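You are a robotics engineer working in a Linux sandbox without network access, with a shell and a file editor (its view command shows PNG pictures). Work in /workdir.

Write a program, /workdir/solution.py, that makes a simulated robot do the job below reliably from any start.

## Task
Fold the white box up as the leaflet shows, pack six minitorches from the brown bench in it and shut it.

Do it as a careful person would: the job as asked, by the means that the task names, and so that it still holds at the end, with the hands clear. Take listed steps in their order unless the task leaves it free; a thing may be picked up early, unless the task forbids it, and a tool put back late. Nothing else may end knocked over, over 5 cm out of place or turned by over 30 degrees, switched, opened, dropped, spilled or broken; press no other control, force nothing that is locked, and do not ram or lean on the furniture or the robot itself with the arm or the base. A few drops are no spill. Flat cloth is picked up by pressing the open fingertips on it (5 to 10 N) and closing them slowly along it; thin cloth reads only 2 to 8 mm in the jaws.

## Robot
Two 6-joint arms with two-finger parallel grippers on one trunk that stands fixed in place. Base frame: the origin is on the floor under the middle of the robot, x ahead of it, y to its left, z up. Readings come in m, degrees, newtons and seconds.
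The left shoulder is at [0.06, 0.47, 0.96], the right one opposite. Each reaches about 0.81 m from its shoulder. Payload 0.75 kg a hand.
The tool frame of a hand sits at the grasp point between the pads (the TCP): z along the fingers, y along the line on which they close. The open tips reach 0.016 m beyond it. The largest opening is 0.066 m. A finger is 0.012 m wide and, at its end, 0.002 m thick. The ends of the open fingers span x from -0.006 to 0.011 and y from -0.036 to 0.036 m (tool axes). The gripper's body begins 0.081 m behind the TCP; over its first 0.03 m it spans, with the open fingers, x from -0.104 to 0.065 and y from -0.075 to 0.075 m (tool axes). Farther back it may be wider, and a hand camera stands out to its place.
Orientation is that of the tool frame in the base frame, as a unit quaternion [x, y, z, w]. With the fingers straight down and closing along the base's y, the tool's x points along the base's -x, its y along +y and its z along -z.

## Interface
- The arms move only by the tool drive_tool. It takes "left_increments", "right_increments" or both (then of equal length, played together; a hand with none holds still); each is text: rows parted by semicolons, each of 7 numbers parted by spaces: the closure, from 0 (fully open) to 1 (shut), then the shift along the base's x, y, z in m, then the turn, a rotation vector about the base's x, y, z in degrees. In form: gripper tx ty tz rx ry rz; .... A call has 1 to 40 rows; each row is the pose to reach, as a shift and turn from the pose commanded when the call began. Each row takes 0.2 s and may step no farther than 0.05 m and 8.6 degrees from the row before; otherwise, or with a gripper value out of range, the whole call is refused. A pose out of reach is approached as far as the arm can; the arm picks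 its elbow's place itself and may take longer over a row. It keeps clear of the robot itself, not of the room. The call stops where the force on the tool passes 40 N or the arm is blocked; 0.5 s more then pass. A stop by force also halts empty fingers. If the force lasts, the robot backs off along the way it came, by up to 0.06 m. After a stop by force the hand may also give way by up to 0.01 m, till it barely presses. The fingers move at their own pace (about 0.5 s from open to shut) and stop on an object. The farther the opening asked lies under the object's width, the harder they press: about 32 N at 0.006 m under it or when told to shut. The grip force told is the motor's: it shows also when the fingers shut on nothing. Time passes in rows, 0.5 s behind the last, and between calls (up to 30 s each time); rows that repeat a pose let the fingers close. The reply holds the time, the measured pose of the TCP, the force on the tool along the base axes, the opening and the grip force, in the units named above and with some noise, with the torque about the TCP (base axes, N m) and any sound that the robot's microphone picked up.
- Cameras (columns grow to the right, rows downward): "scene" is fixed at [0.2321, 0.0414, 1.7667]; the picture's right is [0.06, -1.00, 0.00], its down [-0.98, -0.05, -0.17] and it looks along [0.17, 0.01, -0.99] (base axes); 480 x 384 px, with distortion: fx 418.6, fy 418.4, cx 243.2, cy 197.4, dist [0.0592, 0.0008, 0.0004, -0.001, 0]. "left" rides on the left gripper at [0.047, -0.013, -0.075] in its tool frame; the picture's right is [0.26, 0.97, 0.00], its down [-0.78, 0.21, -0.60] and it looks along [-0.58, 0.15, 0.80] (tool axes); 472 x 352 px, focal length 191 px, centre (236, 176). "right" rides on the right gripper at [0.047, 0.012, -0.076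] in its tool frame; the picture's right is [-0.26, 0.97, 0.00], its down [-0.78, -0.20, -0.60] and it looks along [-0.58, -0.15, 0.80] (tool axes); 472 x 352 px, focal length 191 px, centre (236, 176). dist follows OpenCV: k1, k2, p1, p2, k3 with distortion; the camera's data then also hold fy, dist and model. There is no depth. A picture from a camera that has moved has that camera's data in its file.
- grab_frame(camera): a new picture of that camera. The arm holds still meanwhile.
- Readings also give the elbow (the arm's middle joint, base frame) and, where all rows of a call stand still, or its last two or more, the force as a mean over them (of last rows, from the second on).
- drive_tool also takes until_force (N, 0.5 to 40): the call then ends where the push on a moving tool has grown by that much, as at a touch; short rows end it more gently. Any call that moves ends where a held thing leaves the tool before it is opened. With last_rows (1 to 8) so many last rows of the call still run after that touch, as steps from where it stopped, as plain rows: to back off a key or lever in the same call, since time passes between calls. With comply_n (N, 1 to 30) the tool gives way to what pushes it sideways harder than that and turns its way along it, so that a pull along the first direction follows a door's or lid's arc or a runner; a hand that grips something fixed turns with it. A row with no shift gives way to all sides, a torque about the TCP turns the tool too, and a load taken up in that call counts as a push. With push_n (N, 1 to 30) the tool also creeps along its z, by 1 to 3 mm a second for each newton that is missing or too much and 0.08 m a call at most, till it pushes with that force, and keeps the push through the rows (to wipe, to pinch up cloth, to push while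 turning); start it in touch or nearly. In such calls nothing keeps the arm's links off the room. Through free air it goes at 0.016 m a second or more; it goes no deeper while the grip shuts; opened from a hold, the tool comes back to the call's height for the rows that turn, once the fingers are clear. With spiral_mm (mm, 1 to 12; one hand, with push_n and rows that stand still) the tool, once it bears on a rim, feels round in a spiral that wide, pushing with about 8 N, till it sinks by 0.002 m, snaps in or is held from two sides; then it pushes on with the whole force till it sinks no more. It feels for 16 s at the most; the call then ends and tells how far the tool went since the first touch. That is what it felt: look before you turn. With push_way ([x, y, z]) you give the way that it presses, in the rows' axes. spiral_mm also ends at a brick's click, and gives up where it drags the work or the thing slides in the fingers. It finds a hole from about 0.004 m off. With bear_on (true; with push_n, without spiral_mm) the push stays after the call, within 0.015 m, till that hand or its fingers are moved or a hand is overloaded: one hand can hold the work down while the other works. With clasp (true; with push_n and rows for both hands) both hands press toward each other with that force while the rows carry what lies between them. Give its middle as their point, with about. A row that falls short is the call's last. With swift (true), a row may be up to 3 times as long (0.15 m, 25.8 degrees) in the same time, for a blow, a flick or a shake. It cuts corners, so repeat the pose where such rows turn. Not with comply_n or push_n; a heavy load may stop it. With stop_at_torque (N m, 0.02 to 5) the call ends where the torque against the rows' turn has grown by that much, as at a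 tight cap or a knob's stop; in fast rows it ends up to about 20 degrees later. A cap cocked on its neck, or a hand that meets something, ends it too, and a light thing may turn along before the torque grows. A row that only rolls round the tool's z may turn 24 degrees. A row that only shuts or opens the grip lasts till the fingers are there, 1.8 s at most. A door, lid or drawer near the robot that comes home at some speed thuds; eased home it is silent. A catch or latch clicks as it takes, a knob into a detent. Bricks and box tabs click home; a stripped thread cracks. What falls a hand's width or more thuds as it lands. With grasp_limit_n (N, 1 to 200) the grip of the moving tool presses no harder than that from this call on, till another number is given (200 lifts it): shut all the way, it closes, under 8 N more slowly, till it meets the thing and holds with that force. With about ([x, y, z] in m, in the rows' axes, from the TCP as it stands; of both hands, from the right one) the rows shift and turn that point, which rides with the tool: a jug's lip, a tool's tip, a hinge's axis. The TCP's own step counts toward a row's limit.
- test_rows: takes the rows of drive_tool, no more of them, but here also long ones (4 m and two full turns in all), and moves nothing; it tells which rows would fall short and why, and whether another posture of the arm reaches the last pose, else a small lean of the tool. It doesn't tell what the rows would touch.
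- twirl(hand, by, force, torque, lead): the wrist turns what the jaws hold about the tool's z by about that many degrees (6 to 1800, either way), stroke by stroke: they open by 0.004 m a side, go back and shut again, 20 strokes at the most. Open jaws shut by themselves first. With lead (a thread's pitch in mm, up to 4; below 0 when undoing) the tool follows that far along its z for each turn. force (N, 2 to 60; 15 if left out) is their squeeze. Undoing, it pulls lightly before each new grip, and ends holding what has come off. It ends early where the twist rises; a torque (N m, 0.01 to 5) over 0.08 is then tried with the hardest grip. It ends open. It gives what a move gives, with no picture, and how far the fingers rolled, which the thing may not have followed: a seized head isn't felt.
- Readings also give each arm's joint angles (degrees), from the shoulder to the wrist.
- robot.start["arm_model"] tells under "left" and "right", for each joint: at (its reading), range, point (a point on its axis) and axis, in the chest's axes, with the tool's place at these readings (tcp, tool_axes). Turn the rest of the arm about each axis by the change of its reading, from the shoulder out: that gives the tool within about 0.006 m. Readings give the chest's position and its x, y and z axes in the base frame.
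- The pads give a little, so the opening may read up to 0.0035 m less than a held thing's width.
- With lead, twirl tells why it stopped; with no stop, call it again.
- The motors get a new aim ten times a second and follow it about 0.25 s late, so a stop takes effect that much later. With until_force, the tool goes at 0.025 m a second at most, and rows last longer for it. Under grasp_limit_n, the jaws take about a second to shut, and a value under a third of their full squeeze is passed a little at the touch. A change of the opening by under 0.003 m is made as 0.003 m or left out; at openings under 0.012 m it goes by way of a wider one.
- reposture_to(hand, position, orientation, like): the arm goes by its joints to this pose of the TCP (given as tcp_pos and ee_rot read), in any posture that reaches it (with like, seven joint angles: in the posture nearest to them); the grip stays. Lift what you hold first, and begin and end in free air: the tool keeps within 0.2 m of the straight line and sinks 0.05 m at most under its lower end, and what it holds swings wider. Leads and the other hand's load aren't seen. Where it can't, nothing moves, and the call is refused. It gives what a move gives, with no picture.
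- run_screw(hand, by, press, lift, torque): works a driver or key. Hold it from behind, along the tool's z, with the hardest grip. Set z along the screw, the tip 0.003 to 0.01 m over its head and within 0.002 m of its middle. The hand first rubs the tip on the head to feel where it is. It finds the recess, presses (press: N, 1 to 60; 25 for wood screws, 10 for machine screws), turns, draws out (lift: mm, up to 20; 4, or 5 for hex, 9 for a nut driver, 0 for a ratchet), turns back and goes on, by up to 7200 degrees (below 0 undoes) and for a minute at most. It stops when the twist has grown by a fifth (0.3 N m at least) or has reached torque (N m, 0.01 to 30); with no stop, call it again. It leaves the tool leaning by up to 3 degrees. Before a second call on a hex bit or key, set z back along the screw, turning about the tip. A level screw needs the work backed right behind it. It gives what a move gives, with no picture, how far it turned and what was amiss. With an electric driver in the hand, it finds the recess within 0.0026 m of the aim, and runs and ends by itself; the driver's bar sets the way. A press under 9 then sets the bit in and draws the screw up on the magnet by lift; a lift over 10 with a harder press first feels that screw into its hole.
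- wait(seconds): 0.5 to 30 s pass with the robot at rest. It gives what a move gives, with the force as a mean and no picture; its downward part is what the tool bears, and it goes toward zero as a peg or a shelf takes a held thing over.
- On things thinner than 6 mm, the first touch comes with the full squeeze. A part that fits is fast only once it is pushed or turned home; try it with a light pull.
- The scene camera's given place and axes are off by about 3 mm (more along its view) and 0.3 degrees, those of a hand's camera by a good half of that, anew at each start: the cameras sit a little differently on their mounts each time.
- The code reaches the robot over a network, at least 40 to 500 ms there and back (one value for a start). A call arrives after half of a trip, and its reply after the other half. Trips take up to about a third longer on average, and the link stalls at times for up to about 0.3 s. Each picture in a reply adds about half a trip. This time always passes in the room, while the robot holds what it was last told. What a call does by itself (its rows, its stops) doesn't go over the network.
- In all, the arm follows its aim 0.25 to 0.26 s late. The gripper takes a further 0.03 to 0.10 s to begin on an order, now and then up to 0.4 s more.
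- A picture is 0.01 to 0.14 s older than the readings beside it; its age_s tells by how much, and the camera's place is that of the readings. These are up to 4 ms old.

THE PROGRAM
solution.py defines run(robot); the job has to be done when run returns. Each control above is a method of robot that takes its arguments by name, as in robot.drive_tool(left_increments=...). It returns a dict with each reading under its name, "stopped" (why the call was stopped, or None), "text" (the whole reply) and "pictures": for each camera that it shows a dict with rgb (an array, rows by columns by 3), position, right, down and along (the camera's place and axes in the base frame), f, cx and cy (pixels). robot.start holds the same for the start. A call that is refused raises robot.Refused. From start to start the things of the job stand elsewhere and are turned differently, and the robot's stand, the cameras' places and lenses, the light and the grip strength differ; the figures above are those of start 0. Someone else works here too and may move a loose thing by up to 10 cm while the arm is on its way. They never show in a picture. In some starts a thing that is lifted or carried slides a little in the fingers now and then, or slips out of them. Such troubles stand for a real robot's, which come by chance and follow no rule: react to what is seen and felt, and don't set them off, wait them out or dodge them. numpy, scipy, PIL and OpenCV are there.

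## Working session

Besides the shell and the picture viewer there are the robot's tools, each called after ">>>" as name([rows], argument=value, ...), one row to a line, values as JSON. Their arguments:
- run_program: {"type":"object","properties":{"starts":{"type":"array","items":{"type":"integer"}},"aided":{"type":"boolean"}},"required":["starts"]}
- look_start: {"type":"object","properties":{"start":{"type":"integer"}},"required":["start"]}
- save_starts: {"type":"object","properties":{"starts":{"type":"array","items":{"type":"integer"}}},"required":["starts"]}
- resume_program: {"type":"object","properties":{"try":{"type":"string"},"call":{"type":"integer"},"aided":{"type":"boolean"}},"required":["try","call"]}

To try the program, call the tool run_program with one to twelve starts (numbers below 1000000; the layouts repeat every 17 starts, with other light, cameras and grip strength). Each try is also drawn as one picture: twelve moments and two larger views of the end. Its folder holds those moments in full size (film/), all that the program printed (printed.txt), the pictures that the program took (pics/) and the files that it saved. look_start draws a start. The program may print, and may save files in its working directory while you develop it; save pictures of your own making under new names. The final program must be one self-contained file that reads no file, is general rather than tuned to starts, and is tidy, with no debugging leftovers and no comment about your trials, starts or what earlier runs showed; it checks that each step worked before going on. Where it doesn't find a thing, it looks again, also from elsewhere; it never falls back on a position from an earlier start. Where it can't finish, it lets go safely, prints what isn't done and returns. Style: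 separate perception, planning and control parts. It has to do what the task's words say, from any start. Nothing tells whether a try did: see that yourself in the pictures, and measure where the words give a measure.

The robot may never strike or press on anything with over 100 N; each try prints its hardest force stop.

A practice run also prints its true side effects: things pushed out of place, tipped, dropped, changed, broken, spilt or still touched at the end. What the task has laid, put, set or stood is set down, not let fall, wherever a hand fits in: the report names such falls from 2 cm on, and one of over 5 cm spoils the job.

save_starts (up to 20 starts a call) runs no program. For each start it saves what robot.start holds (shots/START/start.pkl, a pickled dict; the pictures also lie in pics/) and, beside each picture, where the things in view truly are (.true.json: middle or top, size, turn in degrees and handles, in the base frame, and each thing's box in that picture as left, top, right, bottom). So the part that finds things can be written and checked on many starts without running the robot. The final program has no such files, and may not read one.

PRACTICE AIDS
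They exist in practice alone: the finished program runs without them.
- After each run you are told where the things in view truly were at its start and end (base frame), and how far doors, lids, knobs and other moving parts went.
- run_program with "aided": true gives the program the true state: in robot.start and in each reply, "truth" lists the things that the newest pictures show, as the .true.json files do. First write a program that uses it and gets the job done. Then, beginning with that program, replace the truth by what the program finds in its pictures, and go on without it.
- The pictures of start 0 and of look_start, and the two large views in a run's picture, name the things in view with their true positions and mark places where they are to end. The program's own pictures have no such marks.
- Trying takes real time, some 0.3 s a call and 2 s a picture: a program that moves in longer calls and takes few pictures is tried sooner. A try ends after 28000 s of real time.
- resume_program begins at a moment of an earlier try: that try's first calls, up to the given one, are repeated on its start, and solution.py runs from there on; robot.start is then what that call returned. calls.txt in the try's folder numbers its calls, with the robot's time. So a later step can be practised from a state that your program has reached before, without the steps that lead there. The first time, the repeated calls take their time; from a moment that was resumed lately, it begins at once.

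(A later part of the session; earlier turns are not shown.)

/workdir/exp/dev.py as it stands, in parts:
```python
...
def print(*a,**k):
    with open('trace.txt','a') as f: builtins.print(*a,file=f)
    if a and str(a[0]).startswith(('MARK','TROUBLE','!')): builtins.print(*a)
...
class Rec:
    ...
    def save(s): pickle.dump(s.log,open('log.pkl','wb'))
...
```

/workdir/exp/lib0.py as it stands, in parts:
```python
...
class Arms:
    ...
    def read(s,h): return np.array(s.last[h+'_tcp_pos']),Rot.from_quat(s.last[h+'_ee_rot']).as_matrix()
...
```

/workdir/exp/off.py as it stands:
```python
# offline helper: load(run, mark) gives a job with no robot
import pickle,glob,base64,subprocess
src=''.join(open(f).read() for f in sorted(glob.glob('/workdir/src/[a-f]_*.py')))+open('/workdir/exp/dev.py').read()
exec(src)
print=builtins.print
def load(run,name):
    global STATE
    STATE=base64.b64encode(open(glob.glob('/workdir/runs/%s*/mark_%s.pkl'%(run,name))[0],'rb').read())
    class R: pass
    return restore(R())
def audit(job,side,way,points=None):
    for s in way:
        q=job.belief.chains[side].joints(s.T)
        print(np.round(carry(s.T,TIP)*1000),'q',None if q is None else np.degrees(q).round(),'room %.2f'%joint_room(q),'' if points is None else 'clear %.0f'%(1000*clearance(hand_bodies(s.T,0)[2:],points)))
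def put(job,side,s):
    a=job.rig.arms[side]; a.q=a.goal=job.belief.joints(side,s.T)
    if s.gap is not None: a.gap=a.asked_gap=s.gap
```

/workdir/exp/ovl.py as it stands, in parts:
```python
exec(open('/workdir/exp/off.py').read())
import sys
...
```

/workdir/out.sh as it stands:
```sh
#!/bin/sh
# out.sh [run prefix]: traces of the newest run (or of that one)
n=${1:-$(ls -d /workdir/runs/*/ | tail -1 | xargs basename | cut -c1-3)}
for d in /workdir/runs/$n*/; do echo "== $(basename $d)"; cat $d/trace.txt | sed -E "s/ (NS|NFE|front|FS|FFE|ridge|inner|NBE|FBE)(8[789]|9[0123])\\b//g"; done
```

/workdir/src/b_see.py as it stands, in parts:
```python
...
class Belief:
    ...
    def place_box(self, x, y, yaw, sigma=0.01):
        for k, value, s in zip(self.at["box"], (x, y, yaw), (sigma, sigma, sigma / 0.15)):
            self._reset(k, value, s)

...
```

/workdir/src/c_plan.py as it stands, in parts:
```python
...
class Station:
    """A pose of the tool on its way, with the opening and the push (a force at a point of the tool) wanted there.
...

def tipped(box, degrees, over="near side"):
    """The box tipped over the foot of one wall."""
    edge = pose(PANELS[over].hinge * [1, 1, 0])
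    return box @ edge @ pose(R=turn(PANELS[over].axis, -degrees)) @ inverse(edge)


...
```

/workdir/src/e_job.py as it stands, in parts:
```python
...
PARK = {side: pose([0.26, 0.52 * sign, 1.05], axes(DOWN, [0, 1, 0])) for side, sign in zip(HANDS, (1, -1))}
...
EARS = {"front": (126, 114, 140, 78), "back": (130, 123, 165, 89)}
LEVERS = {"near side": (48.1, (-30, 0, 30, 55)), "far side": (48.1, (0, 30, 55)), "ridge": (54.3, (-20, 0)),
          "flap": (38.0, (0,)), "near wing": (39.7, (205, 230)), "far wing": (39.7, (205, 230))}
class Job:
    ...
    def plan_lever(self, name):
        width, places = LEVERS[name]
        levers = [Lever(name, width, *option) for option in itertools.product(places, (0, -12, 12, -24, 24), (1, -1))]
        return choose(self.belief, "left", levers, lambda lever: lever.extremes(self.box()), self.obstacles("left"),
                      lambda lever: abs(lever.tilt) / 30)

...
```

View /workdir/runs/056_start0/film.png

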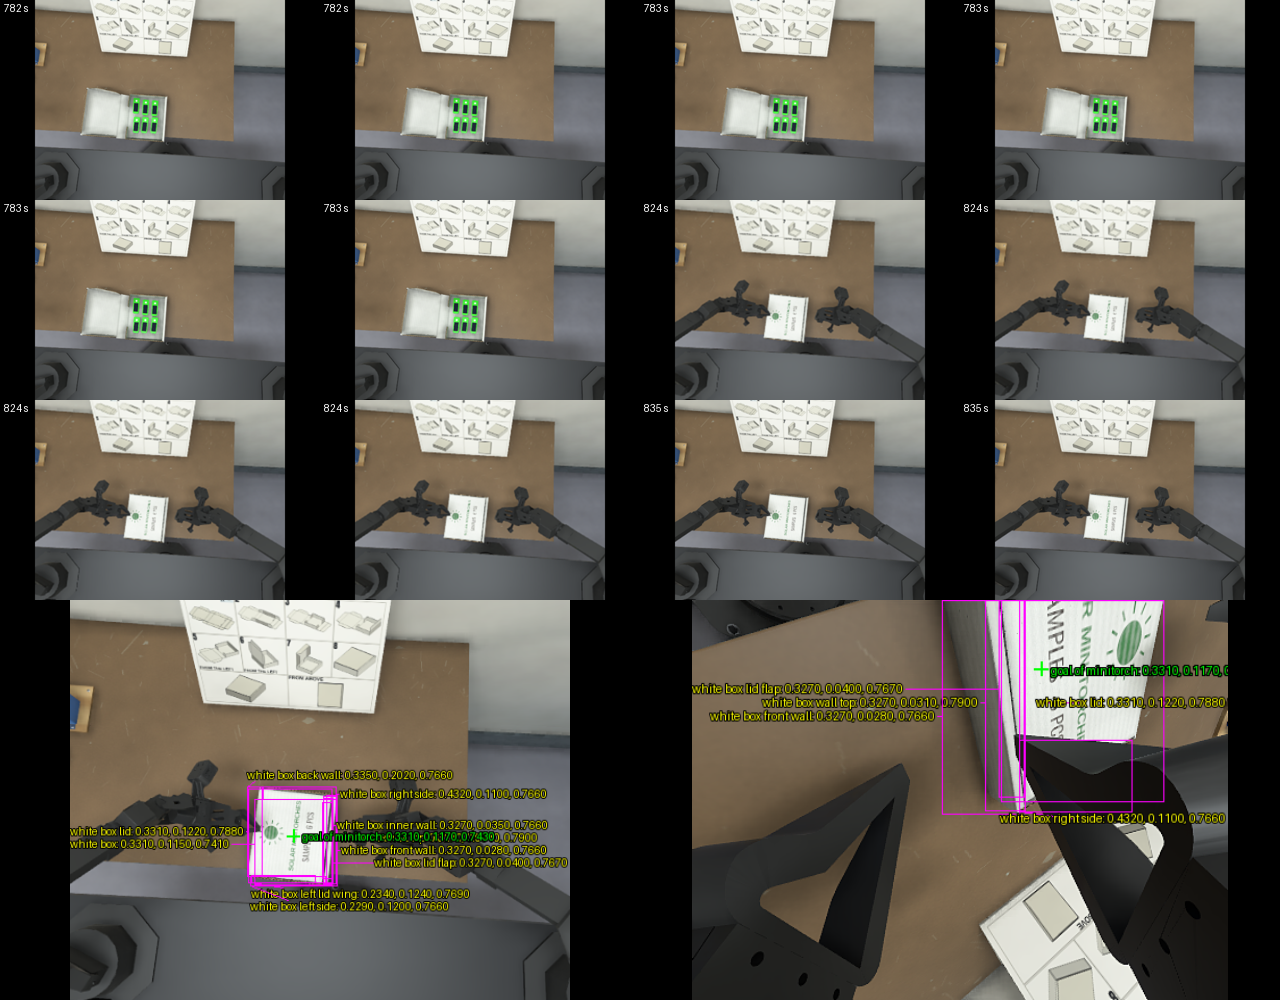

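```bash
cd /workdir && python3 - <<'EOF'
from PIL import Image
W=Image.new('RGB',(5*320,4*220))
for k in range(17):
    im=Image.open(f'shots/{k}/pics/000_scene.png').crop((0,0,480,330)).resize((320,220),Image.LANCZOS)
    W.paste(im,((k%5)*320,(k//5)*220))
W.save('v/all.png')
EOF
python3 - <<'EOF'
import json
for k in range(17):
    d=json.load(open(f'/workdir/shots/{k}/pics/000_scene.true.json'))
    print(k,sorted(set(t['name'] for t in d['things'] if not t['name'].startswith('white box'))),[(round(t['centre'][0]*1000),round(t['centre'][1]*1000),int(t['yaw'])) for t in d['things'] if t['name']=='minitorch'])
EOF
```

```text
0 ['minitorch'] [(413, -220, 10), (619, -194, 16), (356, -164, -7), (314, -240, 4), (605, -136, -3), (457, -165, -4)]
1 ['minitorch'] [(328, -228, 5), (326, -166, 0), (461, -165, -4), (570, -227, 2), (554, -138, 1), (464, -225, 1)]
2 ['minitorch'] [(416, -129, -12), (450, -45, -4), (311, -116, -16), (360, -59, -1), (548, -69, 5), (606, -141, -22)]
3 ['minitorch'] [(586, 16, 21), (451, -39, -2), (349, -66, -33), (308, 18, 11), (435, -143, 19), (593, -92, 11)]
4 ['minitorch'] [(648, -129, 22), (314, -108, 1), (398, -164, -12), (405, -231, -4), (409, -98, -7), (497, -165, -7)]
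5 ['minitorch'] [(541, 3, 2), (641, -84, 27), (382, -160, 14), (535, -83, 31), (493, -170, -2), (373, -78, -11)]
6 ['minitorch'] [(306, -113, 7), (457, -189, -4), (467, -99, -6), (567, -158, 15), (607, -85, 6), (346, -174, 18)]
7 ['minitorch'] [(350, -117, 9), (563, -14, 2), (567, -70, 5), (319, -21, 3), (436, -62, 3), (468, -150, 1)]
8 ['minitorch'] [(315, -227, -3), (605, -206, -24), (589, -129, -2), (439, -246, 16), (467, -144, -22), (323, -162, 8)]
9 ['minitorch'] [(407, -172, 22), (414, -83, 14), (290, -18, 13), (515, -169, 2), (303, -121, -11), (530, -27, 30)]
10 ['minitorch'] [(594, -131, -19), (325, -145, 14), (563, -66, -7), (319, -52, 4), (415, -60, -1), (456, -120, 10)]
11 ['minitorch'] [(326, -194, 17), (612, -125, 14), (458, -99, -7), (347, -81, -14), (539, -238, 18), (420, -189, -1)]
12 ['minitorch'] [(431, -276, -9), (624, -267, -19), (582, -98, -10), (359, -198, 4), (334, -263, -19), (461, -193, 4)]
13 ['minitorch'] [(317, -107, -26), (354, -184, 15), (544, -228, -25), (448, -165, 18), (490, -68, -1), (545, -153, 12)]
14 ['minitorch'] [(423, -244, 14), (454, -142, 21), (312, -119, -27), (597, -170, 1), (571, -249, 7), (318, -213, -2)]
15 ['minitorch'] [(449, -163, 0), (599, -152, 18), (454, -239, 19), (318, -129, -11), (348, -237, 20), (593, -246, -14)]
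16 ['minitorch'] [(628, -206, 0), (319, -118, 9), (555, -134, 0), (324, -195, 7), (450, -134, -11), (469, -214, -2)]
```

View /workdir/v/all.png

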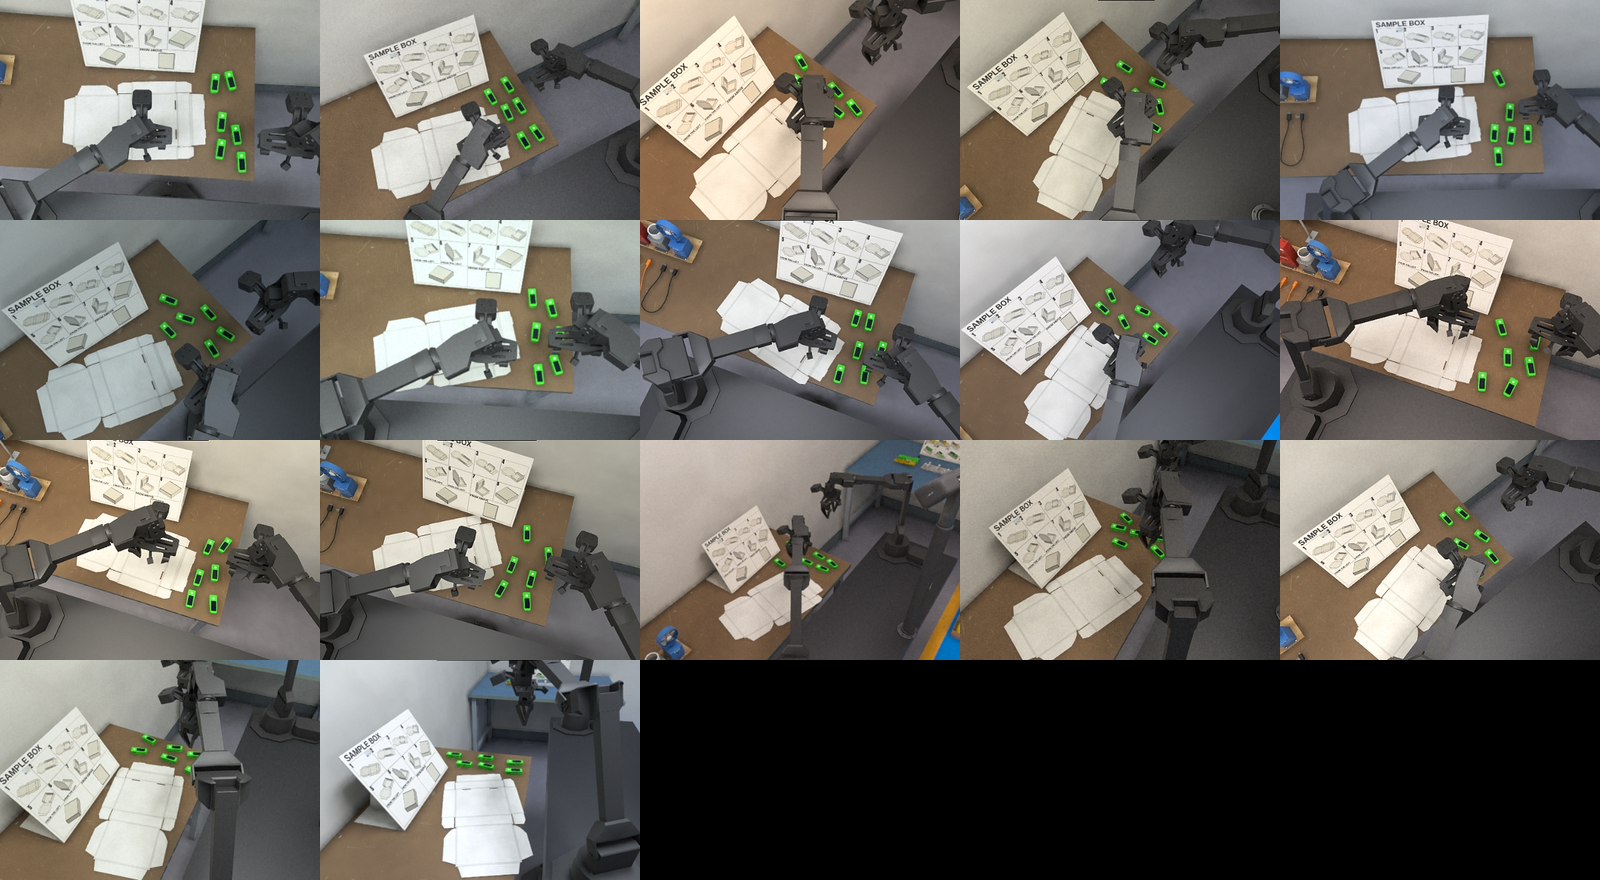

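>>> save_starts(starts=[17,18,19,20,21,22,23,24,25,26,27,28,29,30,31,32,33])

```text
shots/17: start.pkl, pics/000_scene.true.json, pics/000_right.true.json, pics/000_left.true.json
shots/18: start.pkl, pics/000_scene.true.json, pics/000_right.true.json, pics/000_left.true.json
shots/19: start.pkl, pics/000_scene.true.json, pics/000_right.true.json, pics/000_left.true.json
shots/20: start.pkl, pics/000_scene.true.json, pics/000_right.true.json, pics/000_left.true.json
shots/21: start.pkl, pics/000_scene.true.json, pics/000_right.true.json, pics/000_left.true.json
shots/22: start.pkl, pics/000_scene.true.json, pics/000_right.true.json, pics/000_left.true.json
shots/23: start.pkl, pics/000_scene.true.json, pics/000_right.true.json, pics/000_left.true.json
shots/24: start.pkl, pics/000_scene.true.json, pics/000_right.true.json, pics/000_left.true.json
shots/25: start.pkl, pics/000_scene.true.json, pics/000_right.true.json, pics/000_left.true.json
shots/26: start.pkl, pics/000_scene.true.json, pics/000_right.true.json, pics/000_left.true.json
shots/27: start.pkl, pics/000_scene.true.json, pics/000_right.true.json, pics/000_left.true.json
shots/28: start.pkl, pics/000_scene.true.json, pics/000_right.true.json, pics/000_left.true.json
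shots/29: start.pkl, pics/000_scene.true.json, pics/000_right.true.json, pics/000_left.true.json
shots/30: start.pkl, pics/000_scene.true.json, pics/000_right.true.json, pics/000_left.true.json
shots/31: start.pkl, pics/000_scene.true.json, pics/000_right.true.json, pics/000_left.true.json
shots/32: start.pkl, pics/000_scene.true.json, pics/000_right.true.json, pics/000_left.true.json
shots/33: start.pkl, pics/000_scene.true.json, pics/000_right.true.json, pics/000_left.true.json
```

```bash
cd /workdir && python3 - <<'EOF'
from PIL import Image
import pickle, numpy as np, json
W=Image.new('RGB',(5*320,4*220))
for k in range(17):
    im=Image.open(f'shots/{k+17}/pics/000_scene.png'); im=im.crop((0,0,im.width,int(im.width*0.6875))).resize((320,220),Image.LANCZOS)
    W.paste(im,((k%5)*320,(k//5)*220))
W.save('v/all.png')
for k in range(34):
    s=pickle.load(open(f'shots/{k}/start.pkl','rb')); p=s['pictures']['scene']
    t=[t for t in json.load(open(f'shots/{k}/pics/000_scene.true.json'))['things'] if t['name']=='white box'][0]
    print(k,np.round(p['position'],2),'f%.0f'%p['f'],p['rgb'].shape[:2],'mm/px %.1f'%(np.linalg.norm(np.array(p['position'])-[0.35,0.12,0.76])/p['f']*1000),t['centre'][:2],t['yaw'],np.round(s['chest position'],3))
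EOF
```

```text
0 [0.23 0.04 1.77] f419 (384, 480) mm/px 2.4 [0.453, 0.084] 4.0 [-0.   -0.    0.96]
1 [0.06 0.16 2.09] f518 (384, 480) mm/px 2.6 [0.425, 0.078] -12.0 [ 0.   -0.    0.96]
2 [0.15 0.38 1.76] f424 (384, 480) mm/px 2.5 [0.447, 0.198] -2.0 [ 0.   -0.    0.96]
3 [0.2  0.3  1.77] f365 (384, 480) mm/px 2.8 [0.459, 0.229] 20.0 [-0.   -0.    0.96]
4 [0.06 0.12 2.1 ] f518 (384, 480) mm/px 2.6 [0.458, 0.152] 6.0 [-0.    0.    0.96]
5 [0.28 0.26 1.79] f410 (384, 480) mm/px 2.5 [0.492, 0.245] -20.0 [-0.   -0.    0.96]
6 [0.1  0.08 1.75] f422 (384, 480) mm/px 2.4 [0.413, 0.16] 14.0 [-0.   -0.    0.96]
7 [0.15 0.08 1.76] f381 (384, 480) mm/px 2.7 [0.4, 0.202] -13.0 [-0.    0.    0.96]
8 [0.18 0.2  1.8 ] f364 (384, 480) mm/px 2.9 [0.447, 0.112] 9.0 [ 0.   -0.    0.96]
9 [-0.01  0.03  1.73] f409 (384, 480) mm/px 2.5 [0.363, 0.215] 1.0 [0.   0.   0.96]
10 [ 0.07 -0.01  1.75] f376 (384, 480) mm/px 2.8 [0.441, 0.169] -2.0 [ 0.   -0.    0.96]
11 [ 0.16 -0.05  1.79] f381 (384, 480) mm/px 2.8 [0.45, 0.154] 29.0 [ 0.   -0.    0.96]
12 [-0.36  1.02  2.08] f518 (384, 480) mm/px 3.4 [0.415, 0.083] -16.0 [-0.   -0.    0.96]
13 [0.09 0.63 1.64] f389 (384, 480) mm/px 2.7 [0.459, 0.209] -22.0 [-0.    0.    0.96]
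14 [0.21 0.17 1.8 ] f357 (384, 480) mm/px 2.9 [0.419, 0.134] 13.0 [0.   0.   0.96]
15 [0.1  0.66 1.58] f391 (384, 480) mm/px 2.6 [0.456, 0.08] 13.0 [0.   0.   0.96]
16 [0.25 0.86 1.36] f383 (384, 480) mm/px 2.5 [0.416, 0.111] 17.0 [-0.    0.    0.96]
17 [ 0.06 -0.01  2.07] f518 (384, 480) mm/px 2.6 [0.453, 0.084] 4.0 [-0.    0.    0.96]
18 [0.19 0.03 1.77] f376 (384, 480) mm/px 2.7 [0.425, 0.078] -12.0 [0.   0.   0.96]
19 [0.11 0.27 1.78] f480 (384, 480) mm/px 2.2 [0.447, 0.198] -2.0 [-0.    0.    0.96]
20 [-0.08 -0.04  2.04] f518 (384, 480) mm/px 2.6 [0.459, 0.23] 20.0 [ 0.   -0.    0.96]
21 [ 0.09 -0.33  1.61] f415 (384, 480) mm/px 2.4 [0.458, 0.152] 6.0 [-0.    0.    0.96]
22 [0.25 0.41 1.75] f360 (384, 480) mm/px 2.9 [0.492, 0.245] -20.0 [-0.   -0.    0.96]
23 [ 0.05 -0.04  1.71] f375 (384, 480) mm/px 2.7 [0.413, 0.16] 14.0 [-0.    0.    0.96]
24 [-0.01 -0.02  2.06] f518 (384, 480) mm/px 2.6 [0.4, 0.202] -13.0 [-0.    0.    0.96]
25 [0.19 0.13 1.81] f400 (384, 480) mm/px 2.7 [0.447, 0.112] 9.0 [0.   0.   0.96]
26 [0.07 0.15 1.77] f481 (384, 480) mm/px 2.2 [0.363, 0.215] 1.0 [0.   0.   0.96]
27 [0.08 0.29 2.11] f518 (384, 480) mm/px 2.7 [0.441, 0.169] -2.0 [-0.   -0.    0.96]
28 [0.18 0.26 1.79] f329 (384, 480) mm/px 3.2 [0.45, 0.154] 29.0 [-0.    0.    0.96]
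29 [ 0.1  -0.02  1.78] f435 (384, 480) mm/px 2.4 [0.415, 0.083] -16.0 [-0.   -0.    0.96]
30 [0.04 0.52 2.08] f518 (384, 480) mm/px 2.7 [0.459, 0.209] -22.0 [-0.   -0.    0.96]
31 [0.12 0.12 1.8 ] f459 (384, 480) mm/px 2.3 [0.419, 0.134] 13.0 [-0.    0.    0.96]
32 [ 0.09 -0.12  1.74] f376 (384, 480) mm/px 2.8 [0.456, 0.08] 13.0 [-0.   -0.    0.96]
33 [-0.    0.77  1.36] f378 (384, 480) mm/px 2.5 [0.416, 0.111] 17.0 [ 0.   -0.    0.96]
```

View /workdir/v/all.png

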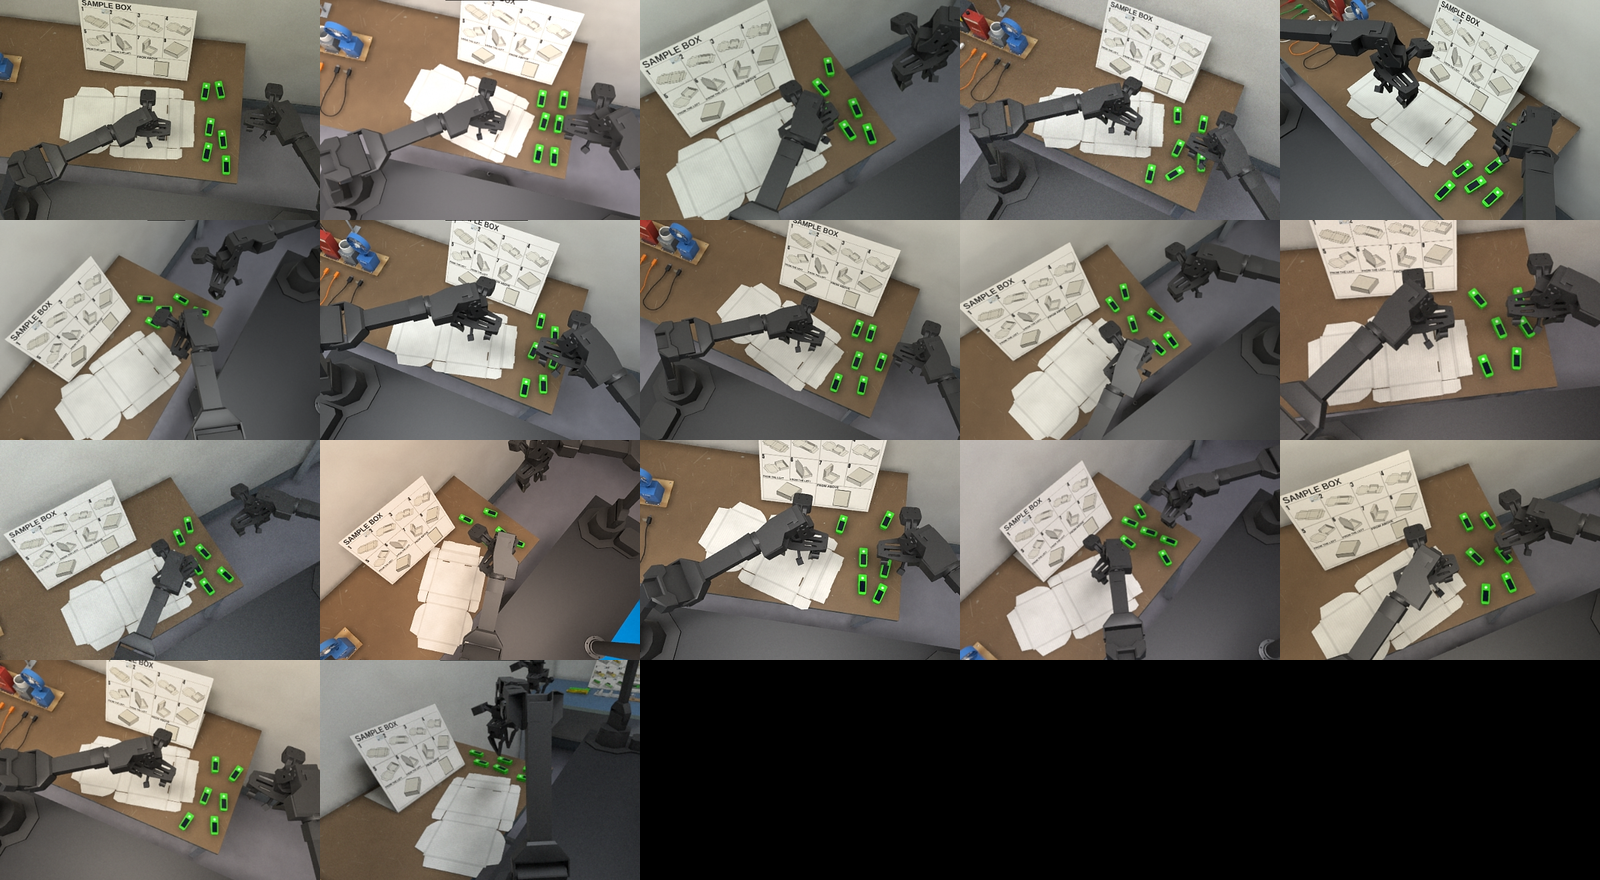

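```bash
cd /workdir && cat exp/e22.py exp/e24.py; ./out.sh 047 | cut -c1-170 | head -50; cat > exp/t_lever.py <<'EOF'
exec(open('/workdir/exp/off.py').read())
job=load('028','sides'); B=job.belief; B.x[:]=0
put(job,'right',Station(PARK['right']))
for yaw in (-35,0,35):
    print('yaw',yaw)
    for x in (0.54,0.5,0.46,0.42,0.38,0.34,0.30):
        row=''
        for y in (0.34,0.28,0.22,0.16,0.10,0.04,-0.02):
            B.place_box(x,y,np.radians(yaw)); c=''
            for n in ('near side','far side'):
                try: job.plan_lever(n); c+=n[0]
                except Trouble: c+='.'
            row+=c+' '
        print(x,row)
EOF
python3 exp/t_lever.py
```

```text
def main(robot):
    job=restore(robot); rig=job.rig; B=job.belief
    for a in rig.arms.values(): a.point=TIP
    job.look('scene'); job.fold_ears(); mark(job,'ears')
    job.look('scene'); job.raise_front(0.335,0.125)
    job.roll_front(); mark(job,'rolled')
    front=job.hold_front(); job.release('left'); job.tell('left off')
    job.raise_lid(front); job.look('left'); mark(job,'lid')
    job.fold_lid_flaps(); mark(job,'flaps')
def main(robot):
    job=restore(robot); rig=job.rig; B=job.belief
    resync(job,149)
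    for n,a in (("flap",69),("near wing",89),("far wing",90),("back",39),("lid",7)): B.expect(n,a,2)
    job.release('right'); B.loosen_box(2*MM); job.park('left','right')
    job.pack(); mark(job,'packed')
== 047_start0
  see scene 0.75 [383.7 219.4] -0.2 NS67(1) FS72(1)
#78 184s held l[122   0  85] e[ 3 -1  3] g39.8/0 F-5 r[ -60 -173    7] e[ 0 -1  2] g0.0/25 F17 | 383 218 742 y0 t0 NS65 FS69
#79 189s took far back ear l[101 124  32] e[0 1 2] g2.0/20 F-1 r[ -60 -173    7] e[ 0 -1  2] g0.0/25 F16 | 383 218 742 y0 t0
#81 199s bent l[89 41 32] e[-2 -3  2] g2.5/22 F4 r[ -60 -173    7] e[ 0 -1  2] g0.0/25 F16 | 384 218 742 y0 t0 FBE161
#82 204s free l[66 82 90] e[-1  0  0] g25.5/0 F-6 r[ -60 -173    7] e[ 0 -1  2] g0.0/25 F17 | 384 218 742 y0 t0 FS69
#83 210s took far front ear l[ 103 -113   28] e[1 1 2] g2.2/20 F-0 r[ -60 -173    7] e[ 0 -1  2] g0.0/25 F18 | 384 218 742 y0 t0 NS65
#84 219s bent l[ 82 -61  29] e[ 1 -1  3] g2.2/20 F2 r[ -60 -173    7] e[ 0 -1  2] g0.0/25 F17 | 381 219 742 y1 t0 NS65 FFE140
#85 223s free l[ 76 -88  85] e[0 0 0] g26.3/0 F-5 r[ -60 -173    7] e[ 0 -1  2] g0.0/25 F18 | 381 219 742 y1 t0 NS65 FS69 FFE78
#87 228s held l[ 77 -88 148] e[0 0 2] g26.3/0 F-6 r[  65 -173    7] e[ 0 -1  2] g0.0/25 F17 | 381 219 742 y1 t0 NS65 FS69 FFE78
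#88 234s took near back ear l[-104  124   29] e[-3  1 -1] g2.2/20 F2 r[  65 -173    7] e[ 0 -1  2] g0.0/25 F16 | 381 219 742 y1 t0 FFE78
#90 244s bent l[-88  44  31] e[3 0 1] g2.8/22 F-6 r[  65 -173    7] e[ 0 -1  2] g0.0/25 F16 | 384 220 743 y0 t0 NS86 NBE160 FFE78
#91 249s free l[-68  83  90] e[-1  1  0] g26.3/0 F-5 r[  65 -173    7] e[ 0 -1  2] g0.0/24 F16 | 383 220 742 y0 t0 NS66 FFE78
#92 256s took near front ear l[-102 -115   27] e[ 0 -1  2] g2.2/20 F3 r[  65 -173    7] e[ 0 -1  2] g0.0/25 F17 | 383 220 742 y0 t0 FS69 FFE78
#93 265s bent l[-81 -59  27] e[1 0 2] g2.2/20 F-3 r[  65 -173    7] e[ 0 -1  2] g0.0/25 F16 | 383 220 742 y0 t0 NFE139 FFE78
#94 269s free l[-77 -88  86] e[0 0 0] g26.0/0 F-6 r[  65 -173    7] e[ 0 -1  2] g0.0/26 F16 | 383 220 742 y0 t0 NS66 NFE77 FS69 FFE78
MARK ears 95
  see scene 0.87 [383.8 219.3] -0.1 NS67(1) NFE78(4)(4) FS72(1) FFE79(4)(3)
{'across': -10, 'tilt': -16, 'flip': 1}
#97 278s gripped l[102  35  16] e[1 0 3] g1.7/32 F1 r[  21 -205   78] e[-1  0  1] g0.0/25 F-6 | 384 219 742 y0 t0 NFE77 FFE78
#98 280s lifted l[83 35 89] e[1 0 0] g2.0/32 F-3 r[  20 -207   22] e[-1 -2  0] g0.0/25 F6 | 376 218 782 y1 t19 NFE77 FFE78
#99 282s under l[83 35 90] e[1 0 1] g2.0/32 F-2 r[  15 -180   44] e[-1 -2 -1] g0.0/26 F-8 | 376 218 782 y1 t20 NFE77 front5 ridge3 inner3 FFE78
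#100 286s dragged l[ 57 -55  19] e[5 4 2] g2.2/32 F4 r[ -20 -246   56] e[-3  2  0] g0.0/25 F-9 | 338 128 745 y0 t2 NFE77 front29 ridge11 inner9 FFE81
#101 288s raised l[101  35  16] e[4 2 2] g2.0/32 F19 r[  24 -154   57] e[-3  1  1] g0.0/25 F-9 | 338 126 741 y0 t0 NFE77 front35 ridge9 inner8 FFE86
MARK raised 101
#102 294s swept l[101  35  16] e[4 2 2] g2.0/32 F20 r[-12 -70  51] e[-7  2  6] g50.7/0 F12 | 338 127 741 y0 t0 NS81 NFE134 ridge72 inner12 FFE117
#104 305s dithered l[101  35  16] e[4 2 2] g2.0/32 F20 r[ -8 -72  52] e[-2  0  2] g49.0/0 F-3 | 338 127 741 y0 t0 front81 ridge84 inner11
#105 307s astride l[101  35  16] e[4 2 2] g2.0/32 F20 r[ -6 -70  31] e[-1  2  4] g43.4/0 F8 | 338 127 741 y0 t0 front85 ridge83 inner43
#106 309s down l[101  35  16] e[4 2 2] g1.7/32 F19 r[ -8 -67  11] e[-3  3  2] g41.2/1 F5 | 338 127 741 y0 t0 inner48
#107 312s pinched l[101  35  16] e[4 2 2] g2.0/32 F19 r[ -9 -81   9] e[-3  2  2] g9.0/32 F-6 | 338 127 743 y0 t1 ridge70 inner110
   #109 SAYS ['heard: click, click']
#109 318s slid l[101  33  16] e[3 1 2] g1.7/32 F18 r[ -7 -84   7] e[-1 -1 -3] g9.0/12 F23 | 337 125 741 y0 t0 ridge80 inner100
#115 333s pressed l[101  34  16] e[3 1 2] g1.7/32 F19 r[ -2 -81  80] e[-2  2  0] g0.0/25 F-5 | 337 125 741 y0 t0
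MARK rolled 115
#116 339s front held l[101  34  16] e[3 1 2] g1.7/32 F18 r[-39 -83  16] e[1 0 2] g8.4/32 F3 | 337 125 741 y0 t0
#117 342s left off l[101  35  95] e[3 1 1] g29.7/0 F-6 r[-39 -83  16] e[1 0 2] g8.4/32 F4 | 338 125 741 y0 t0
#118 346s tipped l[  2 322 152] e[2 0 1] g63.8/0 F-2 r[-40 -87  16] e[0 0 2] g8.4/32 F-3 | 338 122 761 y-1 t13
#119 349s under l[  1 293  34] e[1 0 1] g63.8/0 F-6 r[-40 -87  16] e[0 0 2] g8.4/31 F-4 | 338 121 760 y-1 t13 lid-4
#120 350s level l[ -1 289  69] e[-1  1  0] g63.8/0 F-8 r[-37 -85  16] e[ 3 -2  2] g8.4/32 F14 | 342 122 742 y-2 t1 lid7
#121 357s up r[-37 -86  16] e[ 3 -2  2] g8.4/32 F15 | 342 121 743 y-2 t1 flap2 lid23
#122 360s left r[-37 -85  15] e[ 3 -2  1] g8.4/32 F15 | 342 121 741 y-2 t0
  see left 0.86 [339.4 124.2] -1.4 back40(1) lid7(1) NBE80(4) FBE80(4)
MARK lid 123
  see scene 0.47 [340.9 124. ] -2.1 back38(1) lid8(1) NBE80(4) FBE80(4)
#125 370s took far wing l[124 213 122] e[ 0  0 -1] g1.7/32 F3 r[-36 -85  15] e[ 2 -2  1] g8.4/32 F14 | 342 121 741 y-2 t0 lid8
#127 380s bent l[ 80 199 137] e[0 1 0] g2.0/32 F-2 r[-36 -85  15] e[ 2 -2  1] g8.4/32 F14 | 341 122 742 y-1 t0 flap-9 lid6 FW128
#129 385s free l[110 223 192] e[-2 -1 -1] g23.8/0 F-5 r[-37 -85  15] e[ 2 -2  1] g8.4/32 F14 | 342 122 741 y-2 t0 FW70
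  see scene 0.54 [340.5 124.2] -2.2 back38(1) lid8(1) NBE80(4) FBE80(4) FW74(1)
#131 393s took near wing l[-124  212  124] e[0 0 1] g1.7/32 F5 r[-36 -85  15] e[ 2 -2  1] g8.4/32 F14 | 342 122 741 y-2 t0 lid6
#133 403s bent l[-81 198 138] e[-1  1  0] g2.0/32 F0 r[-36 -85  15] e[ 2 -2  1] g8.4/32 F14 | 342 121 741 y-2 t0 NW128 flap-16 lid8
yaw -35
0.54 n. n. n. .. .. .. .. 
0.5 n. n. n. n. .. .. .. 
0.46 nf nf n. n. n. .. .. 
0.42 nf nf n. n. n. n. .. 
0.38 nf nf nf n. n. n. n. 
0.34 nf nf nf nf n. n. n. 
0.3 .f .f .f .f .f .. .. 
yaw 0
0.54 n. n. n. n. n. .. .. 
0.5 n. n. n. n. n. n. .. 
0.46 nf nf nf nf n. n. n. 
0.42 nf nf nf nf nf n. n. 
0.38 .f .f .f .f .f .f .. 
0.34 .f .f .f .f .f .f .f 
0.3 .f .f .f .f .f .f .f 
yaw 35
0.54 nf nf nf nf nf nf n. 
0.5 nf nf nf nf nf nf nf 
0.46 nf nf nf nf nf nf nf 
0.42 nf nf nf nf nf nf nf 
0.38 nf nf nf nf nf nf nf 
0.34 nf nf nf nf nf .f .f 
0.3 .f .f .f .f .f .f .f 
```

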